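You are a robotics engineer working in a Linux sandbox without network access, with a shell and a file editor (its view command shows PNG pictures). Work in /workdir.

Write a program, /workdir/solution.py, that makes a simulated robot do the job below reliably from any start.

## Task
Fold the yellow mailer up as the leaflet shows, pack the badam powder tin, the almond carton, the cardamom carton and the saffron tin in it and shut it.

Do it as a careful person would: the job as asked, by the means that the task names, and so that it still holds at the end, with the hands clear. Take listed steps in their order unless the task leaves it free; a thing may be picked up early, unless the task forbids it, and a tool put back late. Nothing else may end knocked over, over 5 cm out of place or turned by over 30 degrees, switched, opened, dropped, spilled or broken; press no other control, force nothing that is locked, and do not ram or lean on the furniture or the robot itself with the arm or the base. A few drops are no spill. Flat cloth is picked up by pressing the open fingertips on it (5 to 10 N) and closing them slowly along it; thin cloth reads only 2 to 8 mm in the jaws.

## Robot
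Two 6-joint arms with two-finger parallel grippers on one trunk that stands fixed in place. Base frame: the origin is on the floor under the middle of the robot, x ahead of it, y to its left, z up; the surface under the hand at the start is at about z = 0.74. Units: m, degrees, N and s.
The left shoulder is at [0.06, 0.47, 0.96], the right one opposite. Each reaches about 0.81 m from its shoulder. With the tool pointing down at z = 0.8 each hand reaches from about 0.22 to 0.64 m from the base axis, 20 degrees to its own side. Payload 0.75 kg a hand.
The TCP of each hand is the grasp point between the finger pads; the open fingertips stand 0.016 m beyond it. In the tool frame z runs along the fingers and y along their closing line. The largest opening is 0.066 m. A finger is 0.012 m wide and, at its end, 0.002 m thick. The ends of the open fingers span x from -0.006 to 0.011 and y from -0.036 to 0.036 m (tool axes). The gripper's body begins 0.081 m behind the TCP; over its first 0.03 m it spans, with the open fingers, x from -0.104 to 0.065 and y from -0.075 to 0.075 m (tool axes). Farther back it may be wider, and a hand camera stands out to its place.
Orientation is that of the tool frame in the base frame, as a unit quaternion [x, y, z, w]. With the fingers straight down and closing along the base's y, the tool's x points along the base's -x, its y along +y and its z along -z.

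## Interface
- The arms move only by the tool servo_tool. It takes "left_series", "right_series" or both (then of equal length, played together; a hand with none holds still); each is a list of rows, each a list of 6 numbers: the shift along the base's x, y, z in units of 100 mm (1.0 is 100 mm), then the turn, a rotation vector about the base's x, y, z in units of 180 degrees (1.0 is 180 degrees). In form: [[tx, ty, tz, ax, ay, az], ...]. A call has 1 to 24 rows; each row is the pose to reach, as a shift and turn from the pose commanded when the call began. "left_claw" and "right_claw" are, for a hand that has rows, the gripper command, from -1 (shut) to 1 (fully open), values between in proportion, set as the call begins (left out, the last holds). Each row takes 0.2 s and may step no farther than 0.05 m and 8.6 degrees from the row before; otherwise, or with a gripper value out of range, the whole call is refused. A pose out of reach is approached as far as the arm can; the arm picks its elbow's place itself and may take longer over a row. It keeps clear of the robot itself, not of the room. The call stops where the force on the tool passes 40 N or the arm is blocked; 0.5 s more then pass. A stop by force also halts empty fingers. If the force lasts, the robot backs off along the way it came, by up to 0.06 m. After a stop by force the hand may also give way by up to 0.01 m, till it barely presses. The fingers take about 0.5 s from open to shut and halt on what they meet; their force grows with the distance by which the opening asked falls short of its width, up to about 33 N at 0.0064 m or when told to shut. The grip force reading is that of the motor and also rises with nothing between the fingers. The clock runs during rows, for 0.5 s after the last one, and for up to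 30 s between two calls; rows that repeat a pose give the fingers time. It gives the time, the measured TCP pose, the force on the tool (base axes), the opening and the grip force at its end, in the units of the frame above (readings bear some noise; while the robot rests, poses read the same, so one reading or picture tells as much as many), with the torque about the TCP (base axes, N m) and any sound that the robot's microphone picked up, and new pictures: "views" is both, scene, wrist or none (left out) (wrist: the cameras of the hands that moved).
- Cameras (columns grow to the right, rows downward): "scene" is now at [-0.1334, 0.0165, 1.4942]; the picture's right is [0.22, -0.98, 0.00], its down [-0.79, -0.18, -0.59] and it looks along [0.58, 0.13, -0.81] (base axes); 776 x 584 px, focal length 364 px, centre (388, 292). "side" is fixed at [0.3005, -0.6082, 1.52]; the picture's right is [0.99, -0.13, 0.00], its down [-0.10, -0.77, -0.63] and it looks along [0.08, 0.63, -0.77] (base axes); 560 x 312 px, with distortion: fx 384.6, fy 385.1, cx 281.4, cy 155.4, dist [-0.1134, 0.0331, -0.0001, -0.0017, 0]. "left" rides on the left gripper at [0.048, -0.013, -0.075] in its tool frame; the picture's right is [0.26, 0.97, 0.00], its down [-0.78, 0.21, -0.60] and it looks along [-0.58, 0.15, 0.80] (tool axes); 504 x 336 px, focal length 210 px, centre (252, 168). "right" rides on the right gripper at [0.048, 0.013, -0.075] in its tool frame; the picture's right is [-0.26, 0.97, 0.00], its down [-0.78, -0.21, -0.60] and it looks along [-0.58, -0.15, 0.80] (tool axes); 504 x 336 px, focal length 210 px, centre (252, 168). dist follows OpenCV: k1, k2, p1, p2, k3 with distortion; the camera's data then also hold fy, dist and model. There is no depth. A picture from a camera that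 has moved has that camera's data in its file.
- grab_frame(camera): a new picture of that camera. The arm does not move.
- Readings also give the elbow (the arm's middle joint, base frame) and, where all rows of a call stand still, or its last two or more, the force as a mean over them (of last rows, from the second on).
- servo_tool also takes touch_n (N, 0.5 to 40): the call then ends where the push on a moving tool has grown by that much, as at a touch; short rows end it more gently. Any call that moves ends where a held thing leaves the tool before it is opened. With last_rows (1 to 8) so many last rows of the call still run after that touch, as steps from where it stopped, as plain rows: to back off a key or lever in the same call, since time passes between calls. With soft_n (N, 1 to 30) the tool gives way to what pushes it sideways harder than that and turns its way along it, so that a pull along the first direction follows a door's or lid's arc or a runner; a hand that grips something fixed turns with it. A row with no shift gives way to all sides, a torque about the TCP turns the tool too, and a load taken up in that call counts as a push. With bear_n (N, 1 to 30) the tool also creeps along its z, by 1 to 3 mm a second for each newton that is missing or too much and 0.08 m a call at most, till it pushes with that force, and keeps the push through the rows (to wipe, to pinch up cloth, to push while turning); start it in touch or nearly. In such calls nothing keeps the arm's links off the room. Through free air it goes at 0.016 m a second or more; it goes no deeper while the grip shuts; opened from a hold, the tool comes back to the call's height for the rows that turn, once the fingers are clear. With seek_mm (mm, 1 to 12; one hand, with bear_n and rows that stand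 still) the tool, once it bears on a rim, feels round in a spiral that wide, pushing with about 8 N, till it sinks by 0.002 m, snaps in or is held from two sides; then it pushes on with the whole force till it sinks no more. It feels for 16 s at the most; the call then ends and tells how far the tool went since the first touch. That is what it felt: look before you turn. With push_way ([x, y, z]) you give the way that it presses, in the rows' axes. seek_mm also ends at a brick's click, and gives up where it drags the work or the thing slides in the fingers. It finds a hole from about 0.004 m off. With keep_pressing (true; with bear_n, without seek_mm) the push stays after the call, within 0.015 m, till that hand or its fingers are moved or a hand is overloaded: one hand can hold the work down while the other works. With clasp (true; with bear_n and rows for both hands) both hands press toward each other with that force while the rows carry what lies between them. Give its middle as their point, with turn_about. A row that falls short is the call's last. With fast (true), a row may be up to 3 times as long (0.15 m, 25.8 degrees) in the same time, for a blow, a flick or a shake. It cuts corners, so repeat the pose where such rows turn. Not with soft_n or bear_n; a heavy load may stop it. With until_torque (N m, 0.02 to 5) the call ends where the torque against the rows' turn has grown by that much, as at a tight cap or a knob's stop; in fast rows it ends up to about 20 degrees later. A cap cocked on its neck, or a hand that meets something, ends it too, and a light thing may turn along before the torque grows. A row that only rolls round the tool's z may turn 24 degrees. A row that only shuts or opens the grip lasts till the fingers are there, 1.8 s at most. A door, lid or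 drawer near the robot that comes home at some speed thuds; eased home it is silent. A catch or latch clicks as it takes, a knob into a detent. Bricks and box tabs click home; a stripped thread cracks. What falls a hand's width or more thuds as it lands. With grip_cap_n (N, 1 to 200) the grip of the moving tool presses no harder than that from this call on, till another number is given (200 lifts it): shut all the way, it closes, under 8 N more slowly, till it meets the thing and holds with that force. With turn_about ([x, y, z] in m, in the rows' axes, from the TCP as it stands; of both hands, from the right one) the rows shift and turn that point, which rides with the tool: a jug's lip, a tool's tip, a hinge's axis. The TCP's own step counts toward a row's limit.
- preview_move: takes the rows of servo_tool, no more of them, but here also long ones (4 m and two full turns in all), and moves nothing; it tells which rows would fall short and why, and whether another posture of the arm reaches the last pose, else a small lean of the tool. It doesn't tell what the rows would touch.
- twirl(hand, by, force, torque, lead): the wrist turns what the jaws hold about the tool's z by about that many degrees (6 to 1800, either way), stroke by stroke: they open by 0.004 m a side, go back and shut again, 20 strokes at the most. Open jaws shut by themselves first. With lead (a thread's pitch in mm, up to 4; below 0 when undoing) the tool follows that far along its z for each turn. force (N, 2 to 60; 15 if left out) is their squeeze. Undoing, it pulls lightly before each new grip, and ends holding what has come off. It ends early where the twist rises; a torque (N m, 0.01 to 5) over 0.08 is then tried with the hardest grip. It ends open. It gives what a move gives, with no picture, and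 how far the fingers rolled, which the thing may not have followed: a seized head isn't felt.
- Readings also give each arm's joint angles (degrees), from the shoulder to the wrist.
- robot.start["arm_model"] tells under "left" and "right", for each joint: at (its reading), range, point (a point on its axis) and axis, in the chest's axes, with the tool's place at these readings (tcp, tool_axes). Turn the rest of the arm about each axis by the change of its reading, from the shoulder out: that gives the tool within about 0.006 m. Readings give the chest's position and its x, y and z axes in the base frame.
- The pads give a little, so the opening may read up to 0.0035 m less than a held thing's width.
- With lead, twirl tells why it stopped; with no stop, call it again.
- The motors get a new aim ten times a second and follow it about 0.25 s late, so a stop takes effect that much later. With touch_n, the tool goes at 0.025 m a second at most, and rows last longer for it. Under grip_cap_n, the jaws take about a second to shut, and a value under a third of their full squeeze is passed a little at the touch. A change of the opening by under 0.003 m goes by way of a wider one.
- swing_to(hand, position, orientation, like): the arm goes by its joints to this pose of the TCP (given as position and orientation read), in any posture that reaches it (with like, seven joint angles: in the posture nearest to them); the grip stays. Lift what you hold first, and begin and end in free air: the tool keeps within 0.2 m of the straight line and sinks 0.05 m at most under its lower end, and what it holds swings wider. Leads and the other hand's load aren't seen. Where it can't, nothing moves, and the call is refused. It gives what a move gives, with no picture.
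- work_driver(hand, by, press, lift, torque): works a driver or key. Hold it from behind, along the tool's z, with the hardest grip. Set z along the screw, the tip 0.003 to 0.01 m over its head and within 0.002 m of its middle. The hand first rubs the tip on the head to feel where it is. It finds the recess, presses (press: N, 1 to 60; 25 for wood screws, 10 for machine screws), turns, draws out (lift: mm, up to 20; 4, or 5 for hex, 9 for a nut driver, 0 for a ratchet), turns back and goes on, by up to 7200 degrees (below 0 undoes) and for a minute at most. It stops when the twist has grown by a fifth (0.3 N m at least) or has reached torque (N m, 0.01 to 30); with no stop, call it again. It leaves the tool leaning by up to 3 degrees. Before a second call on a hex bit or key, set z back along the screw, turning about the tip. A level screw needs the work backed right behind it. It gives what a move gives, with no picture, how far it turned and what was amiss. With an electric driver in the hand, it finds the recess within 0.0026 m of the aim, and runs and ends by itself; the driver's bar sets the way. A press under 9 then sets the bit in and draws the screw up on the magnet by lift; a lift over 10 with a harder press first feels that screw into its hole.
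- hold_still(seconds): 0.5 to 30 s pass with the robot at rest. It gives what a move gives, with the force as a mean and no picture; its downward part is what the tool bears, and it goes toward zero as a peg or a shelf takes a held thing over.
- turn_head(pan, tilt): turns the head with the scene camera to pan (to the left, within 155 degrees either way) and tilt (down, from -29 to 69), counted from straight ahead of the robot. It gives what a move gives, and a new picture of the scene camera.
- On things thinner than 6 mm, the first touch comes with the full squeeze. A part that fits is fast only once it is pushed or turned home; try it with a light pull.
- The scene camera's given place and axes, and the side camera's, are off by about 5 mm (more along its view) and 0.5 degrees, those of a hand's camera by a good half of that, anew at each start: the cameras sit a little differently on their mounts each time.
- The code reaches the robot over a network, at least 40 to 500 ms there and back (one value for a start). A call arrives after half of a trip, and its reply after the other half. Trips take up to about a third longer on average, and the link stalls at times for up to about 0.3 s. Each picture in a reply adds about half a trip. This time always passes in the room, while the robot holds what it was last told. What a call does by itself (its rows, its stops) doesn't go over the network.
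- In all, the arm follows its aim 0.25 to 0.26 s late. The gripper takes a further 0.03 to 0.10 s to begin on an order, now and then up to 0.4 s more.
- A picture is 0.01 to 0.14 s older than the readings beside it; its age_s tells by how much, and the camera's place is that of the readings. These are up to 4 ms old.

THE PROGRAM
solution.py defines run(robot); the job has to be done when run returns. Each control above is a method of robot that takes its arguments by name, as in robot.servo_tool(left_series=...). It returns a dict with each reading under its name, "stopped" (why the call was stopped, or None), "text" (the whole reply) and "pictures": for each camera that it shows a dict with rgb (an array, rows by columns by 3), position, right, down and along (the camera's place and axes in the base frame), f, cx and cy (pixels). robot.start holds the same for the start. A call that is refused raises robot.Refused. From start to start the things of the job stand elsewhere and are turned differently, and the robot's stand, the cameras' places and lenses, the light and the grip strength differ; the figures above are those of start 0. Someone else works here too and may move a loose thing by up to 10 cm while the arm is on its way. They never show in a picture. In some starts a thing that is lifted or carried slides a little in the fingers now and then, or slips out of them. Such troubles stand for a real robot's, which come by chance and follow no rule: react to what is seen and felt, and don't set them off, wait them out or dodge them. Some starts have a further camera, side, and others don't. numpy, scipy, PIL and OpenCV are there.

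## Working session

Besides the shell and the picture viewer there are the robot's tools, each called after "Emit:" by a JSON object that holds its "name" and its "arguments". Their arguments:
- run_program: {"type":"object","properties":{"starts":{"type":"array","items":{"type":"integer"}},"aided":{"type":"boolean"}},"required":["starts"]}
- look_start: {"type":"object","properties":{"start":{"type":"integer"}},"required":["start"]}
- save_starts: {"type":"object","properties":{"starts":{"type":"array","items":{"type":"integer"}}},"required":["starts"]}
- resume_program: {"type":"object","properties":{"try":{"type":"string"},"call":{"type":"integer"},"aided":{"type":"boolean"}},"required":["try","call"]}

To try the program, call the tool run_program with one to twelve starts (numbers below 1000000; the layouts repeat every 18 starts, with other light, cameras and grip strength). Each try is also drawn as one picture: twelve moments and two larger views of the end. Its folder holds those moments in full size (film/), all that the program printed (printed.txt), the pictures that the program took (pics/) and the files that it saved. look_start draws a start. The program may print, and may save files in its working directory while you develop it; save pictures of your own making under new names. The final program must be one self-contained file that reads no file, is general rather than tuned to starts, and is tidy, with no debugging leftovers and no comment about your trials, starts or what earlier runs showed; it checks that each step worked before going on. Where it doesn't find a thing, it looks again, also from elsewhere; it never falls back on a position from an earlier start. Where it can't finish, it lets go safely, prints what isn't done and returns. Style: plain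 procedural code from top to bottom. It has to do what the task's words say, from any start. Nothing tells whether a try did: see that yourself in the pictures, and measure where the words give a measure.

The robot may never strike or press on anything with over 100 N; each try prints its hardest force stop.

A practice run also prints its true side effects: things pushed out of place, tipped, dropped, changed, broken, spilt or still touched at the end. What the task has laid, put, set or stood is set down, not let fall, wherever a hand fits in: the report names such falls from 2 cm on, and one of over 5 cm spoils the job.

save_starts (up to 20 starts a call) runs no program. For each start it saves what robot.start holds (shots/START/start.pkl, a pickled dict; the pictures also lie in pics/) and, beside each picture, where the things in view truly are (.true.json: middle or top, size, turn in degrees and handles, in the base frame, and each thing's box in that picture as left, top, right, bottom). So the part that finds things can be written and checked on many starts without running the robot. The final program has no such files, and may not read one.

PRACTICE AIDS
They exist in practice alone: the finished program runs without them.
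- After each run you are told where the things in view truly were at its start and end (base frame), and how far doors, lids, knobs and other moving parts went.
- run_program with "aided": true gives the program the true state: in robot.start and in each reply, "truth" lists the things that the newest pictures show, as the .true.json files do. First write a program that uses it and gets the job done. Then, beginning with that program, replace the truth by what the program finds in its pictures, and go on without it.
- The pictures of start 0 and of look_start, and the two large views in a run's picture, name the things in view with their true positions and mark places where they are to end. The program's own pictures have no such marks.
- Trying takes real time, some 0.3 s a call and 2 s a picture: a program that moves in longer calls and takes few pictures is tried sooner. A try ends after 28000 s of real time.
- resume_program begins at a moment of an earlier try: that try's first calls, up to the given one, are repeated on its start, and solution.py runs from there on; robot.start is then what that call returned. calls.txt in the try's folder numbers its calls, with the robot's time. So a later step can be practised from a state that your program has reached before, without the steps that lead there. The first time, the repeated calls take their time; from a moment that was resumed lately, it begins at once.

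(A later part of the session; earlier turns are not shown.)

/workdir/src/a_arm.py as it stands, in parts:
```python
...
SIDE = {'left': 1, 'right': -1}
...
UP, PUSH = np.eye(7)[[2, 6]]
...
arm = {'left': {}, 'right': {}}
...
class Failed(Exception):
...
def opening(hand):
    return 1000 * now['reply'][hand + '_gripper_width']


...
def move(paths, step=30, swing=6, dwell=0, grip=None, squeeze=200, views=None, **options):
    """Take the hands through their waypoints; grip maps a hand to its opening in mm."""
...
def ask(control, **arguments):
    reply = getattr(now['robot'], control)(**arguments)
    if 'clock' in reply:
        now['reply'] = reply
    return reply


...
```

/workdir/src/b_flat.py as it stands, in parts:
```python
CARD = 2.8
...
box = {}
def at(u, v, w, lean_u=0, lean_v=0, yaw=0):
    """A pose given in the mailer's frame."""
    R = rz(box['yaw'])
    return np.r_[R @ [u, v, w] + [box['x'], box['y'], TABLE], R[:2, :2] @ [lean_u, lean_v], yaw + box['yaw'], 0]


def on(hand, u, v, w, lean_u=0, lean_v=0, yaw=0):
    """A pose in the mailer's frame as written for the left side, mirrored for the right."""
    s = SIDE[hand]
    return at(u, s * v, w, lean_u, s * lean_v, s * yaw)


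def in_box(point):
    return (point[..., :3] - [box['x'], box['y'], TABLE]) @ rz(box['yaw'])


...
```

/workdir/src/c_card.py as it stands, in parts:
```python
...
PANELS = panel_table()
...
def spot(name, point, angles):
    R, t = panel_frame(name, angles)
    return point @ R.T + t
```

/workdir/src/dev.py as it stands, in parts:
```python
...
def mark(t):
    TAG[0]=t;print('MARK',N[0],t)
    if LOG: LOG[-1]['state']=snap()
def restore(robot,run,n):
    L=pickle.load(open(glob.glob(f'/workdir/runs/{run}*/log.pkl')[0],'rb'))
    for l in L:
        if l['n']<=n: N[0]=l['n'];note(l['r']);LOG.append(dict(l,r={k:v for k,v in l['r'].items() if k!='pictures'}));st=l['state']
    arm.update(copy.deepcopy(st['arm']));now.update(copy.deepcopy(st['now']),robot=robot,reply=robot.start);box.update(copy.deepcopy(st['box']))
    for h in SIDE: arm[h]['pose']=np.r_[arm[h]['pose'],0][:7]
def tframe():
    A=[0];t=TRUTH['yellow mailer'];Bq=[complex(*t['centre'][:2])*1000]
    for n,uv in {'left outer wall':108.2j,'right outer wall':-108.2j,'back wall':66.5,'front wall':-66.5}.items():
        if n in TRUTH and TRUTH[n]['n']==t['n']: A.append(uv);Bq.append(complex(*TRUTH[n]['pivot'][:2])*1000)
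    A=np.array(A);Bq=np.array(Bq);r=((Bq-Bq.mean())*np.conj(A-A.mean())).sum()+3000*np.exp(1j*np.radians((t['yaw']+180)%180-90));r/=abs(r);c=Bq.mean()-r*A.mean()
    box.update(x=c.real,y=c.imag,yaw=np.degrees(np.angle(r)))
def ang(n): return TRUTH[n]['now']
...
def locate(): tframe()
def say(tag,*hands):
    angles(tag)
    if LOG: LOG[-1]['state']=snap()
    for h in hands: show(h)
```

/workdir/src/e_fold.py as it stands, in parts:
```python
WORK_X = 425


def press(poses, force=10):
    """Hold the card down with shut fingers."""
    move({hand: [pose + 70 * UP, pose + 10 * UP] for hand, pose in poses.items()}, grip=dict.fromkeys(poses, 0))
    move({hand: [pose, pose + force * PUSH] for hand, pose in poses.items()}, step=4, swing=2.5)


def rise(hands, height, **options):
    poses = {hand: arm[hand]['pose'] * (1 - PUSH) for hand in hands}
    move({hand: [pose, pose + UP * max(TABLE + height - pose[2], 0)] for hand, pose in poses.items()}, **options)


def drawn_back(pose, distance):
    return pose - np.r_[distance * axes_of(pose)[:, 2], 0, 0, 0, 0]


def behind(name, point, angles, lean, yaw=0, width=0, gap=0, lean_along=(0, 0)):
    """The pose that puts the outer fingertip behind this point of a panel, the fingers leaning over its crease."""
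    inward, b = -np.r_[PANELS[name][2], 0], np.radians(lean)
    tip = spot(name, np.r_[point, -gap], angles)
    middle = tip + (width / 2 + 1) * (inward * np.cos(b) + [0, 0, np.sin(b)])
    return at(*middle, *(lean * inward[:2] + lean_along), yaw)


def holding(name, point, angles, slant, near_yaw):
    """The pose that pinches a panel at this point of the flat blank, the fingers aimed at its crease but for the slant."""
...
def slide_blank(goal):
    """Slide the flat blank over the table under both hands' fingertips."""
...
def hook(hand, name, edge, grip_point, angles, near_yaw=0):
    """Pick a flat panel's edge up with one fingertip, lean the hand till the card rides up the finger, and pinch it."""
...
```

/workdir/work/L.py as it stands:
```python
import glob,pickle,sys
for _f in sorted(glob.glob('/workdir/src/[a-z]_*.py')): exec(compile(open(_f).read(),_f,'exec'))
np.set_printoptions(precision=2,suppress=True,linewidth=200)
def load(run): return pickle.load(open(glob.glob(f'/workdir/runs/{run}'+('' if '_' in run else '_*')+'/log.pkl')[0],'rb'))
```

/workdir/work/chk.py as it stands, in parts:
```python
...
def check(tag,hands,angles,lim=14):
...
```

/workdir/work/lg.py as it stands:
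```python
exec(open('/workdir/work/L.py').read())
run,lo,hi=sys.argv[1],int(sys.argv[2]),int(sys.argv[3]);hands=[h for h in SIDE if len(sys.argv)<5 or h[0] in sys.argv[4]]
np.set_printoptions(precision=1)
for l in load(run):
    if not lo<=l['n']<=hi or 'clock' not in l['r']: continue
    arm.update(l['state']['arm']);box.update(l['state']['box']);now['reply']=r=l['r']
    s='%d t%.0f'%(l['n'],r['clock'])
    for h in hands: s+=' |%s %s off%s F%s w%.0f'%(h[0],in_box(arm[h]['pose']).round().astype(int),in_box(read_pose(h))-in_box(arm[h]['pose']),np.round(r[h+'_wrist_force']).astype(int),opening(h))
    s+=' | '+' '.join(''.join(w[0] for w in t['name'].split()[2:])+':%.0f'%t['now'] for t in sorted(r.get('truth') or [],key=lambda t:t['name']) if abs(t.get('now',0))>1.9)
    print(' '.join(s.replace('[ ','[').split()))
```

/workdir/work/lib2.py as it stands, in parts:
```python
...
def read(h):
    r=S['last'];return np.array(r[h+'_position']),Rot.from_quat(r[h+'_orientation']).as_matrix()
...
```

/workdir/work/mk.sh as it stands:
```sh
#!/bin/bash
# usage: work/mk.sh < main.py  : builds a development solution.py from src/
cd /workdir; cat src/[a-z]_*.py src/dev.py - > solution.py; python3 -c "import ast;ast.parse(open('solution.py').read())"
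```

View /workdir/start0/pics/000_scene.png

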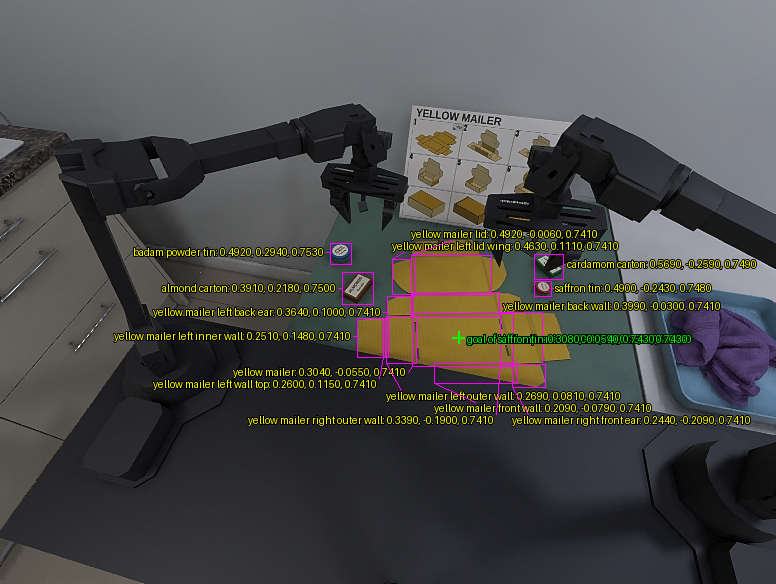

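```bash
cd /workdir; cat work/m.py; ls runs | tail -30; ls runs/034_start1 runs/034_start1/film; cat runs/034_start1/printed.txt | head -50; python3 -c "
import json;d=json.load(open('shots/1/pics/000_scene.true.json'))
for t in (d if isinstance(d,list) else d.get('things',d)): print(json.dumps(t)[:420])
" | head -40
```

```text
def hook(hand,E,u,L=61.4,cap=4):
    s=SIDE[hand];H=((u,s*104.8),(0,-s))
    P=lambda r,h,l=4,w=66:behind(*H,r,0,1.4-h,l,0,w)
    tframe();move({hand: [P(L + 6,45), P(L + 6,8)]}, grip={hand: 66},grip_cap_n=200)
    for i in range(2):
        move({hand: [P(L + 5,-1), P(L,-1)]}, step=4)
        move({hand:P(L,-1)},grip={hand:24},grip_cap_n=cap);w=opening(hand);r=L-(66-w)/2
        print(E,ang(E),'w %.0f'%w,end=' | ')
        move({hand:P(r,4,4,w)},step=.6);print(ang(E),'w%.0f'%opening(hand),end=' | ')
        if not i: move({hand:P(L+3,4)},grip={hand:66},grip_cap_n=200);print('rest',ang(E))
    move({hand:P(r,5,42,w)},swing=2.5);print(ang(E),'w%.0f'%opening(hand),end=' | ')
    move({hand:holding(E,(u,s*146),{E:42},0,0)},step=4,grip={hand:0});print(ang(E),'w%.0f'%opening(hand),end=' | ')
    move({hand:arm[hand]['pose']},grip={hand:0},grip_cap_n=8,dwell=3);print(ang(E),'w%.1f'%opening(hand));angles()
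    return 1.2<opening(hand)<5
012_start1
013_start1
014_start1
015_start1
016_start1
016_start13
016_start17
016_start22
017_start1
018_start1
019_start1
019_start13
020_start1
021_start1
022_start1
023_start1
024_start1
025_start1
026_start1
027_start1
028_start1
029_start1
030_start1
031_start1
032_start1
033_start1
034_start1
035_start1
036_start1
037_start1
runs/034_start1:
calls.txt
film
film.png
log.pkl
pics
printed.txt
solution.py

runs/034_start1/film:
00_33s.png
01_42s.png
02_48s.png
03_53s.png
04_63s.png
05_69s.png
06_69s.png
07_75s.png
08_81s.png
09_90s.png
10_92s.png
11_92s.png
  27  box 331 -27 741 1 0 rbe:44
27  r [ 100. -130.   26.] off [ 2.6 -0.9 -0.1] F [-10.  -4.   6.] w 2.1
  28 20 box 331 -27 741 1 0 bw:18 rbe:40
28  r [  90. -132.   34.] off [3.7 0.2 0.1] F [16.  3. -7.] w 2.0
  29 40 box 331 -27 741 1 0 bw:37 rbe:33
29  r [  80. -135.   37.] off [ 3.5 -0.   0.9] F [13.  2. -7.] w 2.4
  30 60 box 331 -27 741 1 0 bw:56 rbe:21
30  r [  73. -138.   36.] off [ 3.4 -0.3  1.2] F [ 8.  3. -4.] w 2.2
  31 80 box 331 -27 741 1 0 bw:78 rbe:6
31  r [  69. -140.   35.] off [ 2.7 -0.7  0.9] F [ 3. -0.  6.] w 2.0
  32 100 box 331 -27 741 1 0 bw:98 rbe:-7
32  r [  66. -140.   35.] off [ 2.7 -0.5  0.8] F [ 9. -0. -8.] w 2.0
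MARK 33 swung
  35  box 331 -27 741 1 0 bw:46 rbe:6
MARK 35 free
{"name": "yellow mailer", "centre": [0.33, -0.029, 0.741], "size": [0.216, 0.133, 0.003], "yaw": -90.0, "tilt": 0, "foot_top_z": [0.74, 0.743], "box": [381, 330, 461, 380]}
{"name": "badam powder tin", "centre": [0.447, 0.238, 0.753], "size": [0.056, 0.056, 0.026], "yaw": -17.0, "tilt": 0, "foot_top_z": [0.74, 0.766], "box": [331, 301, 349, 319]}
{"name": "yellow mailer inside", "top": [0.334, -0.029, 0.743], "size": [0.172, 0.106], "yaw": -90.0}
{"name": "almond carton", "centre": [0.295, 0.334, 0.75], "size": [0.075, 0.046, 0.02], "yaw": -36.0, "tilt": 0, "foot_top_z": [0.74, 0.76], "box": [278, 335, 311, 364]}
{"name": "cardamom carton", "centre": [0.445, -0.321, 0.749], "size": [0.062, 0.04, 0.018], "yaw": 63.0, "tilt": 0, "foot_top_z": [0.74, 0.758], "box": [509, 319, 535, 340]}
{"name": "saffron tin", "centre": [0.508, -0.227, 0.748], "size": [0.038, 0.038, 0.017], "yaw": -90.0, "tilt": 0, "foot_top_z": [0.74, 0.757], "box": [481, 304, 495, 317]}
{"name": "yellow mailer left inner wall", "centre": [0.331, 0.18, 0.741], "handles": [[0.331, 0.203, 0.741]], "moves": "turns", "axis": [1.0, 0.0, 0.0], "pivot": [0.331, 0.149, 0.741], "now": 0.0, "shut_open": [90.0, 0.0], "box": [335, 327, 365, 366]}
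{"name": "yellow mailer left wall top", "centre": [0.331, 0.146, 0.741], "moves": "turns", "axis": [1.0, 0.0, 0.0], "pivot": [0.331, 0.142, 0.741], "now": 0.0, "shut_open": [90.0, 0.0], "box": [357, 328, 367, 367]}
{"name": "yellow mailer left outer wall", "centre": [0.331, 0.111, 0.741], "moves": "turns", "axis": [1.0, 0.0, 0.0], "pivot": [0.331, 0.079, 0.741], "now": 0.0, "shut_open": [90.0, 0.0], "box": [358, 327, 388, 370]}
{"name": "yellow mailer left back ear", "centre": [0.428, 0.105, 0.741], "handles": [[0.424, 0.13, 0.741]], "moves": "turns", "axis": [1.0, 0.0, 0.0], "pivot": [0.429, 0.075, 0.741], "now": 0.0, "shut_open": [90.0, 0.0], "box": [369, 314, 391, 330]}
{"name": "yellow mailer right outer wall", "centre": [0.33, -0.169, 0.741], "moves": "turns", "axis": [-1.0, 0.0, 0.0], "pivot": [0.33, -0.137, 0.741], "now": 0.0, "shut_open": [90.0, 0.0], "box": [460, 338, 486, 383]}
{"name": "yellow mailer right wall top", "centre": [0.33, -0.204, 0.741], "moves": "turns", "axis": [-1.0, 0.0, 0.0], "pivot": [0.33, -0.2, 0.741], "now": 0.0, "shut_open": [90.0, 0.0], "box": [482, 341, 488, 382]}
{"name": "yellow mailer left front ear", "centre": [0.234, 0.106, 0.741], "handles": [[0.238, 0.131, 0.741]], "moves": "turns", "axis": [1.0, 0.0, 0.0], "pivot": [0.232, 0.076, 0.741], "now": -0.0, "shut_open": [90.0, 0.0], "box": [357, 369, 382, 385]}
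{"name": "yellow mailer right front ear", "centre": [0.233, -0.164, 0.741], "handles": [[0.237, -0.188, 0.741]], "moves": "turns", "axis": [-1.0, 0.0, 0.0], "pivot": [0.231, -0.134, 0.741], "now": -0.0, "shut_open": [90.0, 0.0], "box": [460, 380, 485, 398]}
{"name": "yellow mailer left lid wing", "centre": [0.527, 0.091, 0.741], "handles": [[0.541, 0.113, 0.741]], "moves": "turns", "axis": [1.0, 0.0, 0.0], "pivot": [0.523, 0.067, 0.741], "now": 0.0, "shut_open": [90.0, 0.0], "box": [380, 286, 398, 314]}
{"name": "yellow mailer right inner wall", "centre": [0.33, -0.238, 0.741], "handles": [[0.33, -0.261, 0.741]], "moves": "turns", "axis": [-1.0, 0.0, 0.0], "pivot": [0.33, -0.207, 0.741], "now": 0.0, "shut_open": [90.0, 0.0], "box": [484, 341, 512, 384]}
```

View /workdir/runs/037_start1/film.png

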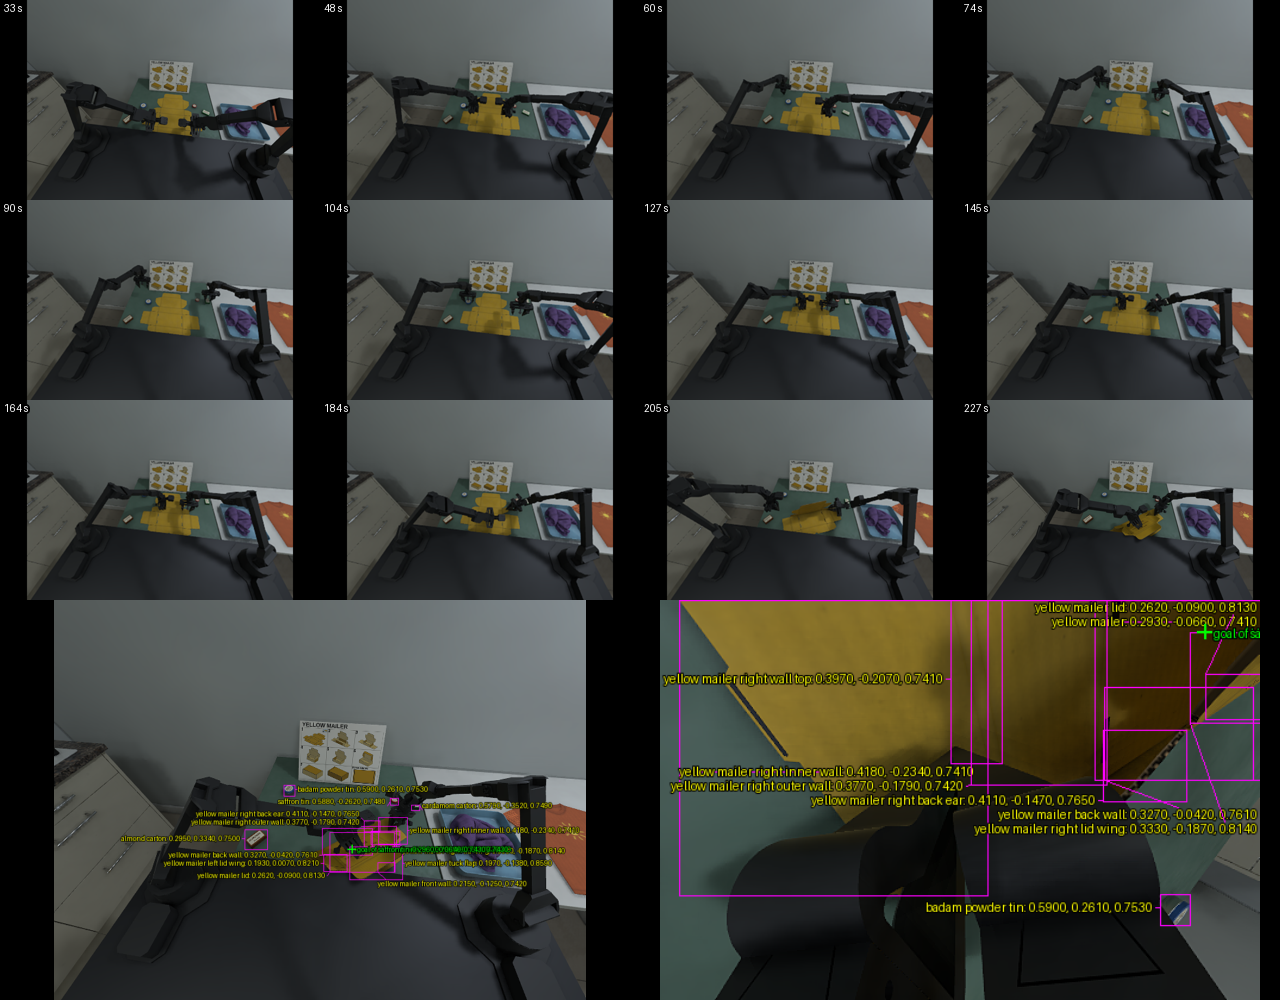

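```bash
cd /workdir; cat runs/037_start1/printed.txt | head -50; tail -60 runs/037_start1/solution.py | sed -n '/def say/,$p'; sed -n '/^def run/,$p' runs/034_start1/solution.py; ls pics work
```

```text
MARK 45 cleared
  58 missed box 341 -11 742 0 0 
58  r [ 101. -132.   26.] off [ 1.8  0.3 -0.7] F [-2.  0.  4.] w 10.5
  73 hooked box 343 -12 742 1 0 rbe:39
73  r [ 101. -132.   26.] off [ 2.7 -1.3 -0.6] F [-3. -2.  5.] w 2.4
  78 regripped box 344 -12 741 3 0 bw:12 rbe:44
78  r [  83. -134.   37.] off [ 2.4 -1.1 -0.6] F [-9. -3.  4.] w 5.8
  82 swung box 341 -27 751 20 4 bw:109 rbe:11 row:-2
82  r [  57. -140.   35.] off [2.3 0.9 1.5] F [10.  3. -8.] w 2.0
  84 behind box 342 -27 751 20 4 bw:109 rbe:11 row:-2
84  l [ 24.  35. 102.] off [ 1.5 -1.1 -0.1] F [ 22. -19.  -3.] w 0.1
  87 let go box 294 -65 742 36 0 bw:73 l:2 rbe:17
91 STOP stopped in row 19 (left hand): the force on the tool passed its limit at 40 N (the reading
ERR stopped in row 19 (left hand): the force on the tool passed its limit at 40 N (the readings are from after the stop); the commanded pose is now the measured one
def say(tag,*hands):
    angles(tag)
    if LOG: LOG[-1]['state']=snap()
    for h in hands: show(h)
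def main(robot):
    restore(robot,'036',38);tframe();R='right';w=lambda t:ask('hold_still',seconds=t)
    for h,n,to,yaw in (('left','badam powder tin',(590,260),0),):
        c=np.array(TRUTH[n]['centre'])*1000;a=np.r_[c[:2],745,0,0,yaw,0];b=np.r_[to,745.5,0,0,0,0]
        move({h:[a+70*UP,a+35*UP]},grip={h:66});move({h:a},step=8);move({h:a},grip={h:0},squeeze=12);move({h:[a+60*UP,b+60*UP,b+8*UP]});move({h:b},step=3);move({h:b},grip={h:66});rise([h],90)
    mark('cleared')
    swing_wall('back wall',114,37,380)
    overfold_wall('back wall','lid',(175,35),114,(38,0),-18,(0,200,0));mark('back done')
    locate();swing_wall('front wall',125,37,425)
    overfold_wall('front wall','front wall',(-118,25),125,(12,15),-8,(0,100,100))
    move({h:on(h,0,220,110,0,0,-90) for h in SIDE},views='both');mark('front done')
def run(robot):
    try: main(robot)
    except Failed as e: print('ERR',e)
    except Exception: print(traceback.format_exc()[-600:])
    finally: pickle.dump(LOG,open('log.pkl','wb'))
def hook(hand,E,u,L=61.4,cap=4):
    s=SIDE[hand];H=((u,s*104.8),(0,-s))
    P=lambda r,h,l=4,w=66:behind(*H,r,0,1.4-h,l,0,w)
    tframe();move({hand: [P(L + 6,45), P(L + 6,8)]}, grip={hand: 66},grip_cap_n=200)
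    for i in range(2):
        move({hand: [P(L + 5,-1), P(L,-1)]}, step=4)
        move({hand:P(L,-1)},grip={hand:24},grip_cap_n=cap);w=opening(hand);r=L-(66-w)/2
        print(E,ang(E),'w %.0f'%w,end=' | ')
        move({hand:P(r,4,4,w)},step=.6);print(ang(E),'w%.0f'%opening(hand),end=' | ')
        if not i: move({hand:P(L+3,4)},grip={hand:66},grip_cap_n=200);print('rest',ang(E))
    move({hand:P(r,5,42,w)},swing=2.5);print(ang(E),'w%.0f'%opening(hand),end=' | ')
    move({hand:holding(E,(u,s*146),{E:42},0,0)},step=4,grip={hand:0});print(ang(E),'w%.0f'%opening(hand),end=' | ')
    move({hand:arm[hand]['pose']},grip={hand:0},grip_cap_n=8,dwell=3);print(ang(E),'w%.1f'%opening(hand));angles()
    return 1.2<opening(hand)<5
def main(robot):
    restore(robot,'033',25);tframe();R='right';w=lambda t:ask('hold_still',seconds=t)
    E='right back ear'
    G=lambda th,e:holding(E,(100,-140),{'back wall':th,E:e},30,arm[R]['pose'][5])
    move({R:G(0,45)},grip={R:10},grip_cap_n=200);move({R:G(0,45)},grip={R:0});angles();show(R)
    for th,e in ((20,40),(40,32),(60,20),(80,5),(100,-8)):
        move({R:G(th,e)},step=4,swing=3);angles(th);show(R)
    w(3);mark('swung')
    p=arm[R]['pose'];move({R:p},grip={R:60},grip_cap_n=200);move({R:p+np.r_[-80*axes_of(p)[:,2],0,0,0,0]},views='both');angles();mark('free')
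pics:

work:
L.py
a.png
b.png
blank.png
calib.pkl
calibx.pkl
chk.py
fit1.py
fit2.py
fit3.py
fit4.py
fit5.py
fit6.py
fit7.py
fit8.py
fit9.py
geo.py
kin.py
lg.py
lib0.py
lib1.py
lib2.py
m.py
mk.sh
mont.py
sheet.py
sheet0.png
sheet1.png
t.py
vis0.py
```

```bash
cd /workdir
cat > work/t.py <<'E'
exec(open('/workdir/work/L.py').read());exec(open('/workdir/work/chk.py').read())
box.update(x=425,y=0,yaw=0)
F='front wall';B='back wall'
for bw in (46,82):
  for yaw in (-90,90):
    H=on('right',30,85,4,10 if bw>50 else 0,-35,-90)
    print('bw',bw,'yaw',yaw)
    for th,r,l,w in ((0,68,4,66),(5,62,42,60),(30,52,35,60),(60,52,25,60),(90,52,20,40),(120,52,15,10),(150,52,15,0),(168,52,15,0)):
        A={F:th,B:bw}
        check(th,{'left':(behind(F,(-66.5-r,45),A,l,yaw,w),w),'right':(H,0)},A)
print('back')
for fw,H in ((0,on('right',-100,90,4,0,-50,-90)),(0,on('right',-100,130,4,0,-30,-90)),(82,on('right',-30,195,4,0,-35,-90))):
  print(fw)
  for th,l in ((46,60),(70,50),(90,42),(120,20),(150,0),(166,0)):
    A={F:fw,B:th}
    check(th,{'left':(behind(B,(124,20),A,l,-90,0,0,(0,-25)),0),'right':(H,0)},A)
E
python3 work/t.py
```

```text
bw 46 yaw -90
0 l.fing-fw:2
5 l.fing-fw:-1 l.rail-plate:-1
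30 l.fing-fw:-1
60 l.fing-fw:-1
90 l.fing-fw:-1
120 l.fing-fw:-1
150 l.fing-fw:-1
168 l.fing-fw:-0
bw 46 yaw 90
0 l.fing-fw:2
5 l.fing-fw:-1 l.rail-plate:-1
30 l:r450 q[ -49.   46. -165.] l.fing-fw:-1
60 l:UNREACH l.fing-fw:-1
90 l:r489 q[-23.  51. 163.] l.fing-fw:-1
120 l.fing-fw:-1
150 l.fing-fw:-1
168 l.fing-fw:-0
bw 82 yaw -90
0 l.fing-fw:2 r.rail-rlw:-1
5 l.fing-fw:-1 l.rail-plate:-1 r.rail-rlw:-1
30 l.fing-fw:-1 r.rail-rlw:-1
60 l.fing-fw:-1 r.rail-rlw:-1
90 l.fing-fw:-1 r.rail-rfe:4 r.rail-rlw:-1
120 l.fing-fw:-1 r.rail-rfe:6 r.rail-rlw:-1 HANDS 27 brk brk
150 l.fing-fw:-1 r.rail-rlw:-1 HANDS 16 brk brk
168 l.fing-fw:-0 r.rail-rlw:-1 HANDS 14 brk brk
bw 82 yaw 90
0 l.fing-fw:2 r.rail-rlw:-1
5 l.fing-fw:-1 l.rail-plate:-1 r.rail-rlw:-1
30 l:r450 q[ -49.   46. -165.] l.fing-fw:-1 r.rail-rlw:-1
60 l:UNREACH l.fing-fw:-1 r.rail-rlw:-1
90 l:r489 q[-23.  51. 163.] l.fing-fw:-1 r.rail-rfe:4 r.rail-rlw:-1
120 l.fing-fw:-1 r.rail-rfe:6 r.rail-rlw:-1
150 l.fing-fw:-1 r.rail-rlw:-1 HANDS 34 cam brk
168 l.fing-fw:-0 r.rail-rlw:-1
back
0
46 l:UNREACH l.fing-bw:-1 l.fing-lid:-1 l.rail-lid:-1 l.rail-tf:3 l.rail-llw:3 l.rail-table:8 l.cam-lid:-1 l.cam-llw:-1 l.brk-lid:2 l.brk-tf:1 l.wris-lid:1 l.wris-tf:3 l.wris-llw:7 r.fing-fw:-1 r.fing-rfe:1 r.cam-table:7
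70 l:UNREACH l.fing-bw:-1 l.fing-lid:-1 l.rail-lid:-1 l.rail-tf:-1 l.rail-llw:-1 l.cam-lid:8 l.cam-llw:7 r.fing-fw:-1 r.fing-rfe:1 r.cam-table:7
90 l:UNREACH l.fing-bw:-1 l.fing-lid:-1 l.rail-lid:-1 l.rail-tf:12 l.rail-llw:6 r.fing-fw:-1 r.fing-rfe:1 r.cam-table:7
120 l:r598 q[ 32.  84. -57.] l.fing-bw:-1 l.fing-lid:-1 l.rail-lid:7 r.fing-fw:-1 r.fing-rfe:1 r.cam-table:7
150 l.fing-bw:-1 l.fing-lid:-1 r.fing-fw:-1 r.fing-rfe:1 r.fing-rlw:-1 r.rail-rlw:-1 r.cam-table:7 r.brk-rlw:6
166 l.fing-bw:-1 l.fing-lid:-0 r.fing-fw:-1 r.fing-rfe:1 r.fing-rlw:-1 r.cam-table:7
0
46 l:UNREACH l.fing-bw:-1 l.fing-lid:-1 l.rail-lid:-1 l.rail-tf:3 l.rail-llw:3 l.rail-table:8 l.cam-lid:-1 l.cam-llw:-1 l.brk-lid:2 l.brk-tf:1 l.wris-lid:1 l.wris-tf:3 l.wris-llw:7 r.fing-rfe:-1
70 l:UNREACH l.fing-bw:-1 l.fing-lid:-1 l.rail-lid:-1 l.rail-tf:-1 l.rail-llw:-1 l.cam-lid:8 l.cam-llw:7 r.fing-rfe:-1
90 l:UNREACH l.fing-bw:-1 l.fing-lid:-1 l.rail-lid:-1 l.rail-tf:12 l.rail-llw:6 r.fing-rfe:-1
120 l:r598 q[ 32.  84. -57.] l.fing-bw:-1 l.fing-lid:-1 l.rail-lid:7 r.fing-rfe:-1
150 l.fing-bw:-1 l.fing-lid:-1 r.fing-rfe:-1 r.fing-rlw:-1 r.rail-rlw:10
166 l.fing-bw:-1 l.fing-lid:-0 r.fing-rfe:-1 r.fing-rlw:-1
82
46 l:UNREACH l.fing-bw:-1 l.fing-lid:-1 l.rail-lid:-1 l.rail-tf:3 l.rail-llw:3 l.rail-table:8 l.cam-lid:-1 l.cam-llw:-1 l.brk-lid:2 l.brk-tf:1 l.wris-lid:1 l.wris-tf:3 l.wris-llw:7 r.fing-riw:-1
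70 l:UNREACH l.fing-bw:-1 l.fing-lid:-1 l.rail-lid:-1 l.rail-tf:-1 l.rail-llw:-1 l.cam-lid:8 l.cam-llw:7 r.fing-riw:-1
90 l:UNREACH l.fing-bw:-1 l.fing-lid:-1 l.rail-lid:-1 l.rail-tf:12 l.rail-llw:6 r.fing-riw:-1
120 l:r598 q[ 32.  84. -57.] l.fing-bw:-1 l.fing-lid:-1 l.rail-lid:7 r.fing-riw:-1
150 l.fing-bw:-1 l.fing-lid:-1 r.fing-riw:-1
166 l.fing-bw:-1 l.fing-lid:-0 r.fing-riw:-1
```

```bash
cd /workdir; python3 work/lg.py 037 73 83 r; python3 work/lg.py 034 25 35 r
```

```text
73 t182 |r [101 -132 26] off[2.7 -1.3 -0.6] F[-3 -2 5] w2 | rbe:39
74 t184 |r [ 97 -133 26] off[2.8 -1.2 -0.6] F[-2 -2 4] w2 | rbe:39
75 t186 |r [ 97 -133 26] off[2.9 -1.1 -0.5] F[-1 -2 4] w2 | rbe:39
76 t190 |r [ 83 -134 37] off[4.4 -1.6 -0.7] F[6 1 3] w3 | bw:27 rbe:35
77 t192 |r [ 83 -134 37] off[2.4 -1. -0.6] F[-13 -6 4] w12 | bw:7 rbe:45
78 t194 |r [ 83 -134 37] off[2.4 -1.1 -0.6] F[-9 -3 4] w6 | bw:12 rbe:44
79 t195 |r [ 83 -134 37] off[2.9 -1. -0.5] F[-7 -2 4] w2 | bw:24 rbe:37
80 t197 |r [ 83 -134 37] off[3.1 -0.8 -0.4] F[-5 -2 4] w2 | bw:25 rbe:37
81 t201 |r [ 51 -139 36] off[3.9 1.4 2.3] F[-9 -2 5] w2 | bw:65 rbe:27
82 t205 |r [ 57 -140 35] off[2.3 0.9 1.5] F[10 3 -8] w2 | bw:109 rbe:11 row:-2
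83 t208 |r [ 57 -140 35] off[2.2 0.7 1.9] F[7 3 -6] w2 | bw:109 rbe:11 row:-2
25 t72 |r [ 98 -135 29] off[2.5 -0.6 -0.6] F[7 1 3] w3 | rbe:37
26 t74 |r [100 -130 26] off[2.3 -2. -0.5] F[-18 -7 4] w10 | rbe:38
27 t75 |r [100 -130 26] off[2.6 -0.9 -0.1] F[-10 -4 6] w2 | rbe:44
28 t77 |r [ 90 -132 34] off[3.7 0.2 0.1] F[16 3 -7] w2 | bw:18 rbe:40
29 t79 |r [ 80 -135 37] off[3.5 -0. 0.9] F[13 2 -7] w2 | bw:37 rbe:33
30 t81 |r [ 73 -138 36] off[3.4 -0.3 1.2] F[8 3 -4] w2 | bw:56 rbe:21
31 t84 |r [ 69 -140 35] off[2.7 -0.7 0.9] F[3 0 6] w2 | bw:78 rbe:6
32 t86 |r [ 66 -140 35] off[2.7 -0.5 0.8] F[9 0 -8] w2 | bw:98 rbe:-7
33 t90 |r [ 66 -140 35] off[2.3 -0.5 0.9] F[6 -1 -7] w2 | bw:98 rbe:-7
34 t91 |r [ 66 -140 35] off[2.2 -0.2 1.2] F[8 1 -8] w60 | bw:54 rbe:13
35 t92 |r [ 68 -208 76] off[2.5 -0.2 -0.7] F[11 2 -8] w60 | bw:46 rbe:6
```

```bash
cd /workdir; cat > work/t.py <<'E'
exec(open('/workdir/work/L.py').read());exec(open('/workdir/work/chk.py').read())
box.update(x=425,y=0,yaw=0)
F='front wall';B='back wall'
H=at(-105,-20,4,10,40,90)
for th,r,v,lu,lv in ((35,125,190,0,-88),(35,125,85,0,-88),(55,120,85,-10,-85),(75,85,85,-20,-65),(90,62,70,-22,-50),(110,58,60,-15,-35),(130,56,40,-5,-25),(150,56,40,0,-20),(170,56,40,0,-20)):
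    A={B:max(th,46)}
    p=at(*spot(B,np.r_[66.5+r,v,-1],{B:th}),lu,lv,-90)
    check(th,{'left':(p,0),'right':(H if th<=130 else on('right',-30,195,4,0,-35,-90),0)},A)
for H in (at(15,-70,4,5,25,180),at(20,-70,4,20,25,90),at(20,-70,4,15,25,135),at(20,-70,4,25,25,0)):
    print(H)
    for th,r,l,w,lv in ((0,68,4,66,0),(5,62,36,60,0),(30,52,35,60,-5),(60,52,25,60,-15),(90,52,10,40,-25),(120,52,0,10,-25),(150,52,-8,0,-25),(168,52,-8,0,-25)):
        A={F:th,B:90}
        check(th,{'left':(behind(F,(-66.5-r,45),A,-l if 0 else l,-90,w,0,(0,lv)),w),'right':(H,0)},A)
E
python3 work/t.py
```

```text
35 l:UNREACH l.cam-table:9 r:r390 q[ 117.   16. -149.] r.fing-fw:-1
35 l:UNREACH l.fing-llw:-1 l.cam-table:9 r:r390 q[ 117.   16. -149.] r.fing-fw:-1
55 l.fing-lid:-1 l.fing-llw:-1 r:r390 q[ 117.   16. -149.] r.fing-fw:-1
75 l.fing-lid:-1 l.fing-llw:-0 l.rail-llw:5 l.brk-llw:10 r:r390 q[ 117.   16. -149.] r.fing-fw:-1
90 l.fing-bw:-1 l.fing-lid:-1 l.fing-llw:-1 l.rail-llw:-1 l.wris-llw:13 r:r390 q[ 117.   16. -149.] r.fing-fw:-1
110 l.fing-bw:-1 l.fing-lid:-1 l.fing-llw:-0 l.rail-lid:-1 l.rail-tf:13 l.rail-llw:-1 l.cam-llw:1 r:r390 q[ 117.   16. -149.] r.fing-fw:-1
130 l.fing-bw:-1 l.fing-lid:0 l.rail-lid:-1 l.rail-llw:-1 l.cam-llw:10 r:r390 q[ 117.   16. -149.] r.fing-fw:-1 r.rail-lid:7 r.rail-rlw:12
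150 l.fing-bw:-1 l.fing-lid:2 r.fing-riw:-1
170 l.fing-bw:-1 l.fing-lid:3 r.fing-riw:-1
[440. -70. 744.   5.  25. 180.   0.]
0 l.fing-fw:2 r:r474 q[  30.   32. -163.] r.cam-lid:-0 r.cam-rbe:7 r.cam-rlw:-1 HANDS 30 brk brk
5 l.fing-fw:-1 l.rail-plate:6 r:r474 q[  30.   32. -163.] r.cam-lid:-0 r.cam-rbe:7 r.cam-rlw:-1
30 l.fing-fw:-1 r:r474 q[  30.   32. -163.] r.cam-lid:-0 r.cam-rbe:7 r.cam-rlw:-1
60 l.fing-fw:-1 r:r474 q[  30.   32. -163.] r.cam-lid:-0 r.cam-rbe:7 r.cam-rlw:-1
90 l.fing-fw:-1 r:r474 q[  30.   32. -163.] r.cam-lid:-0 r.cam-rbe:7 r.cam-rlw:-1
120 l.fing-fw:-1 r:r474 q[  30.   32. -163.] r.cam-lid:-0 r.cam-rbe:7 r.cam-rlw:-1
150 l.fing-fw:-1 l.rail-lid:-1 l.rail-llw:-1 r:r474 q[  30.   32. -163.] r.fing-fw:2 r.cam-lid:-0 r.cam-rbe:7 r.cam-rlw:-1
168 l.fing-fw:-1 l.rail-bw:11 l.rail-lid:-1 l.rail-lbe:13 l.rail-llw:-1 r:r474 q[  30.   32. -163.] r.cam-lid:-0 r.cam-rbe:7 r.cam-rlw:-1
[445. -70. 744.  20.  25.  90.   0.]
0 l.fing-fw:2 r:r444 q[ 18.  11. -62.] r.rail-lid:3 r.rail-rlw:0 HANDS 28 brk rail
5 l.fing-fw:-1 l.rail-plate:6 r:r444 q[ 18.  11. -62.] r.rail-lid:3 r.rail-rlw:0
30 l.fing-fw:-1 r:r444 q[ 18.  11. -62.] r.rail-lid:3 r.rail-rlw:0
60 l.fing-fw:-1 r:r444 q[ 18.  11. -62.] r.rail-fw:10 r.rail-lid:3 r.rail-rfe:8 r.rail-rlw:0
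90 l.fing-fw:-1 r:r444 q[ 18.  11. -62.] r.rail-fw:0 r.rail-lid:3 r.rail-rfe:-1 r.rail-rlw:0 HANDS 34 brk brk
120 l.fing-fw:-1 r:r444 q[ 18.  11. -62.] r.fing-fw:0 r.fing-rfe:1 r.rail-fw:13 r.rail-lid:3 r.rail-rfe:8 r.rail-rlw:0 r.cam-rfe:-1 HANDS 24 brk brk
150 l.fing-fw:-1 l.rail-lid:-1 l.rail-llw:-1 r:r444 q[ 18.  11. -62.] r.fing-fw:-1 r.fing-rfe:-1 r.rail-lid:3 r.rail-rlw:0 r.cam-rfe:10 HANDS 15 brk brk
168 l.fing-fw:-1 l.rail-bw:11 l.rail-lid:-1 l.rail-lbe:13 l.rail-llw:-1 r:r444 q[ 18.  11. -62.] r.rail-lid:3 r.rail-rlw:0 HANDS 9 brk brk
[445. -70. 744.  15.  25. 135.   0.]
0 l.fing-fw:2 r:r454 q[  25.   18. -114.] r.rail-lid:1 r.rail-rlw:12 HANDS 1 brk brk
5 l.fing-fw:-1 l.rail-plate:6 r:r454 q[  25.   18. -114.] r.rail-lid:1 r.rail-rlw:12
30 l.fing-fw:-1 r:r454 q[  25.   18. -114.] r.rail-lid:1 r.rail-rlw:12 HANDS 30 brk brk
60 l.fing-fw:-1 r:r454 q[  25.   18. -114.] r.rail-lid:1 r.rail-rlw:12 HANDS 34 brk brk
90 l.fing-fw:-1 r:r454 q[  25.   18. -114.] r.rail-lid:1 r.rail-rfe:-1 r.rail-rlw:12
120 l.fing-fw:-1 r:r454 q[  25.   18. -114.] r.fing-fw:-1 r.fing-rfe:2 r.rail-lid:1 r.rail-rfe:2 r.rail-rlw:12
150 l.fing-fw:-1 l.rail-lid:-1 l.rail-llw:-1 r:r454 q[  25.   18. -114.] r.fing-fw:-1 r.rail-lid:1 r.rail-rlw:12
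168 l.fing-fw:-1 l.rail-bw:11 l.rail-lid:-1 l.rail-lbe:13 l.rail-llw:-1 r:r454 q[  25.   18. -114.] r.rail-lid:1 r.rail-rlw:12
[445. -70. 744.  25.  25.   0.   0.]
0 l.fing-fw:2 r:UNREACH r.brk-lid:5 r.brk-rlw:-1 HANDS 26 brk cam
5 l.fing-fw:-1 l.rail-plate:6 r:UNREACH r.brk-lid:5 r.brk-rlw:-1
30 l.fing-fw:-1 r:UNREACH r.brk-lid:5 r.brk-rlw:-1
60 l.fing-fw:-1 r:UNREACH r.brk-lid:5 r.brk-rlw:-1
90 l.fing-fw:-1 r:UNREACH r.cam-fw:-1 r.cam-rfe:-1 r.brk-lid:5 r.brk-rlw:-1
120 l.fing-fw:-1 r:UNREACH r.fing-fw:-1 r.fing-rfe:-1 r.rail-fw:11 r.rail-rfe:3 r.cam-fw:7 r.cam-rfe:6 r.brk-lid:5 r.brk-rlw:-1
150 l.fing-fw:-1 l.rail-lid:-1 l.rail-llw:-1 r:UNREACH r.fing-fw:-1 r.fing-rfe:-1 r.brk-lid:5 r.brk-rlw:-1
168 l.fing-fw:-1 l.rail-bw:11 l.rail-lid:-1 l.rail-lbe:13 l.rail-llw:-1 r:UNREACH r.fing-fw:-0 r.brk-lid:5 r.brk-rlw:-1
```

```bash
cd /workdir; python3 - <<'E'
s=open('src/e_fold.py').read()
s=s[:s.index('def hook(')].replace('WORK_X = 425\n\n\n','')
s+='''def pry(hand, name, edge, lift, lean, yaw):
    """Get a fingertip under a flat panel's edge: lift it by friction till it keeps a bend, then lean in under that."""
    outward = np.array(PANELS[name][2])

    def finger(out, height, lean=4, width=66):
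        return behind(name, edge + out * outward, {}, lean, yaw, width, -height)

    move({hand: [finger(6, 45), finger(6, 8)]}, grip={hand: 66})
    for height in (lift, None):
        move({hand: [finger(5, -1), finger(0, -1)]}, step=4)
        move({hand: finger(0, -1)}, grip={hand: 24}, squeeze=4)
        width = opening(hand)
        print('pry', ang(name), round(width), end=' > ')
        move({hand: finger(width / 2 - 33, height or 4, 4, width)}, step=0.6)
        print(ang(name), round(opening(hand)), end=' | ')
        if height:
            move({hand: finger(3, height)}, grip={hand: 66})
    move({hand: finger(width / 2 - 33, 5, lean, width)}, swing=2.5)
    print(ang(name), round(opening(hand)))


def let_go(hand, distance=70, width=50):
    pose = arm[hand]['pose']
    move({hand: pose}, grip={hand: width})
    move({hand: drawn_back(pose, distance)})


def raise_lid():
    """Swing the back wall up by its right ear, so that the lid stays off the table."""
    ear = 'right back ear'

    def by_ear(angle, bend, slant=30):
        return holding(ear, (100, -141), {'back wall': angle, ear: bend}, slant, angle)

    for attempt in range(5):
        locate()
        try:
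            press({'left': at(99, 45, CARD, 0, -20, -90)})
            pry('right', ear, (99, -166.2), 7, 42, 0)
            move({'right': by_ear(0, 42, 0)}, step=4, grip={'right': 0}, squeeze=4)
            move({'right': by_ear(0, 42, 0)}, dwell=3, grip={'right': 0}, squeeze=8)
            if 1.2 < opening('right') < 5:
                break
        except Failed:
            pass
        say('missed', 'right')
        rise(SIDE, 60, grip={'right': 66})
    else:
        raise Failed(f'the {ear} could not be picked up')
    rise(['left'], 30)
    press({'left': at(10, -10, 5, 32, -12, -90)})
    move({'right': by_ear(0, 44)}, grip={'right': 10})
    move({'right': by_ear(0, 44)}, grip={'right': 0})
    move({'right': [by_ear(*step) for step in ((20, 40), (40, 32), (60, 20), (80, 5), (100, -9))]}, step=4, swing=3, dwell=5)
    say('swung', 'right')
    let_go('right', 80)
    rise(SIDE, 100)


def fold_front_wall():
    wall = 'front wall'

    def pushing(angle, gap=0):
        lean, sideways = np.interp(angle, [30, 110], [36, 15]), np.interp(angle, [30, 90], [0, -20])
        return behind(wall, (-117, 35), {wall: angle}, lean, -90, 24, gap, (0, sideways))

    locate()
    press({'right': at(32, -20, 5, 0, 36, 90)})
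    pry('left', wall, (-129, 35), 15, 36, -90)
    move({'left': [pushing(angle) for angle in np.linspace(25, 90, 5)]}, step=5, grip={'left': 24})
    say('90', 'left')
    move({'left': [pushing(angle) for angle in np.linspace(90, 166, 6)]}, step=5)
    say('over', 'left')
    ask('hold_still', seconds=10)
    move({'left': [pushing(angle) for angle in np.linspace(166, 85, 6)]}, step=10)
    rise(SIDE, 100)
    say('front')


def fold_back_wall():
    wing = 'right lid wing'

    def by_wing(angle):
        bend = np.interp(angle, [90, 140], [0, -9])
        return holding(wing, (222, -128), {'back wall': angle, 'lid': bend, wing: bend}, 15, angle)

    locate()
    first = ang('back wall')
    press({'left': at(-30, 195, 5, 0, -35, -90)})
    move({'right': [drawn_back(by_wing(first), 90) + 40 * UP, drawn_back(by_wing(first), 50)]}, grip={'right': 50})
    move({'right': by_wing(first)}, step=10)
    move({'right': by_wing(first)}, grip={'right': 0})
    say('wing', 'right')
    for a, b in ((first, 100), (100, 130), (130, 157)):
        move({'right': [by_wing(angle) for angle in np.linspace(a, b, 6)]}, step=10, swing=4)
        say(b, 'right')
    ask('hold_still', seconds=20)
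    move({'right': [by_wing(angle) for angle in np.linspace(157, 88, 8)]}, step=15, swing=5)
    let_go('right')
    rise(SIDE, 100)
    say('back')


'''
open('src/e_fold.py','w').write(s)
E
cat > work/t.py <<'E'
exec(open('/workdir/work/L.py').read());exec(open('/workdir/work/chk.py').read())
box.update(x=425,y=0,yaw=0)
F=wall='front wall';B='back wall'
def pushing(angle, gap=0):
    lean, sideways = np.interp(angle, [30, 110], [36, 15]), np.interp(angle, [30, 90], [0, -20])
    return behind(wall, (-117, 35), {wall: angle}, lean, -90, 24, gap, (0, sideways))
H=at(32, -20, 5, 0, 36, 90)
check('pry',{'left':(behind(F,(-135,35),{},4,-90,66),66),'right':(H,0)},{B:46})
for th in (25,60,90,120,150,166): check(th,{'left':(pushing(th),24),'right':(H,0)},{B:46,F:th})
check('slide',{h:(on(h, 0, 90, CARD, 0, -20, -90),0) for h in SIDE},{B:46,F:90})
box.update(x=380)
wing = 'right lid wing'
for th in (40,46,55,90,120,140,157):
    bend = np.interp(th, [90, 140], [0, -9]);A={B:th,'lid':bend,wing:bend,F:90}
    p=holding(wing, (222, -128), A, 15, th);print(in_box(p).round(),p[3:6].round(),end=' ')
    check(th,{'right':(p,3),'left':(at(-30, 195, 5, 0, -35, -90),0)},A)
E
python3 work/t.py
```

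```text
pry l.fing-fw:2 r.rail-lid:12 r.rail-rlw:13
25 l.fing-fw:-1 l.rail-plate:7 r.rail-lid:12 r.rail-rlw:13
60 l.fing-fw:-1 r.rail-lid:12 r.rail-rlw:13
90 l.fing-fw:-1 r.rail-lid:12 r.rail-rlw:13
120 l.fing-fw:-1 r.rail-fw:9 r.rail-lid:12 r.rail-rlw:13
150 l.fing-fw:-1 r.rail-lid:12 r.rail-rlw:13 r.cam-fw:12 r.cam-rfe:11 HANDS 31 brk brk
166 l.fing-fw:-1 r.rail-lid:12 r.rail-rlw:13 HANDS 26 brk brk
slide 
[ 186. -128.  101.] [-16.  79.  51.] 40 r.fing-rlw:0 l.fing-liw:-1
[ 175. -128.  113.] [-15.  78.  56.] 46 r.fing-rlw:0 l.fing-liw:-1
[ 156. -128.  129.] [-12.  77.  63.] 55 r.fing-rlw:0 l.fing-liw:-1
[  66. -128.  157.] [-0. 75. 90.] 90 r.fing-rlw:0 l.fing-liw:-1
[  -1. -128.  141.] [  2.  74. 114.] 120 r:UNREACH r.fing-rlw:0 l.fing-liw:-1 l.brk-llw:14
[ -39. -128.  115.] [  4.  73. 129.] 140 r.fing-rlw:0 l.fing-liw:-1
[ -67. -128.   79.] [ 11.  74. 142.] 157 r.fing-rlw:0 l.fing-liw:-1
```

```bash
cd /workdir; sed -i 's/A, 15, th);print(in_box(p).round(),p\[3:6\].round()/A, 15, th-180);print(joints_for("right",p).round()/; s/^H=at(32, -20, 5, 0, 36, 90)/H=at(30, -20, 5, 0, 33, 90)/' work/t.py; python3 work/t.py | tail -9
sed -i "s/wing: bend}, 15, angle)/wing: bend}, 15, angle - 180)/; s/at(32, -20, 5, 0, 36, 90)/at(30, -20, 5, 0, 33, 90)/" src/e_fold.py
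work/mk.sh <<'E'
def main(robot):
    restore(robot,'037',45);tframe()
    raise_lid();mark('lid raised');say('')
    locate();slide_blank((430,0,0));mark('slid')
    fold_front_wall();mark('front')
    locate();slide_blank((375,0,0));mark('slid')
    fold_back_wall();mark('back')
E
```

```text
166 l.fing-fw:-1 HANDS 24 brk brk
slide 
[ 14.  67.  52.  83.  84. 113.] 40 r.fing-rlw:0 l.fing-liw:-1
[ 14.  62.  60.  83.  81. 104.] 46 r.fing-rlw:0 l.fing-liw:-1
[15. 54. 71. 83. 78. 92.] 55 r.fing-rlw:0 l.fing-liw:-1
[ 19.  33. 106.  94.  66.  42.] 90 r.fing-rlw:0 l.fing-liw:-1
[ 23.  28. 122. 103.  64.   5.] 120 r.fing-rlw:0 l.fing-liw:-1 l.brk-llw:14
[ 27.  28. 131. 112.  63. -22.] 140 r.fing-rlw:0 l.fing-liw:-1
[ 31.  35. 137. 127.  70. -54.] 157 r.fing-rlw:0 l.fing-liw:-1
```

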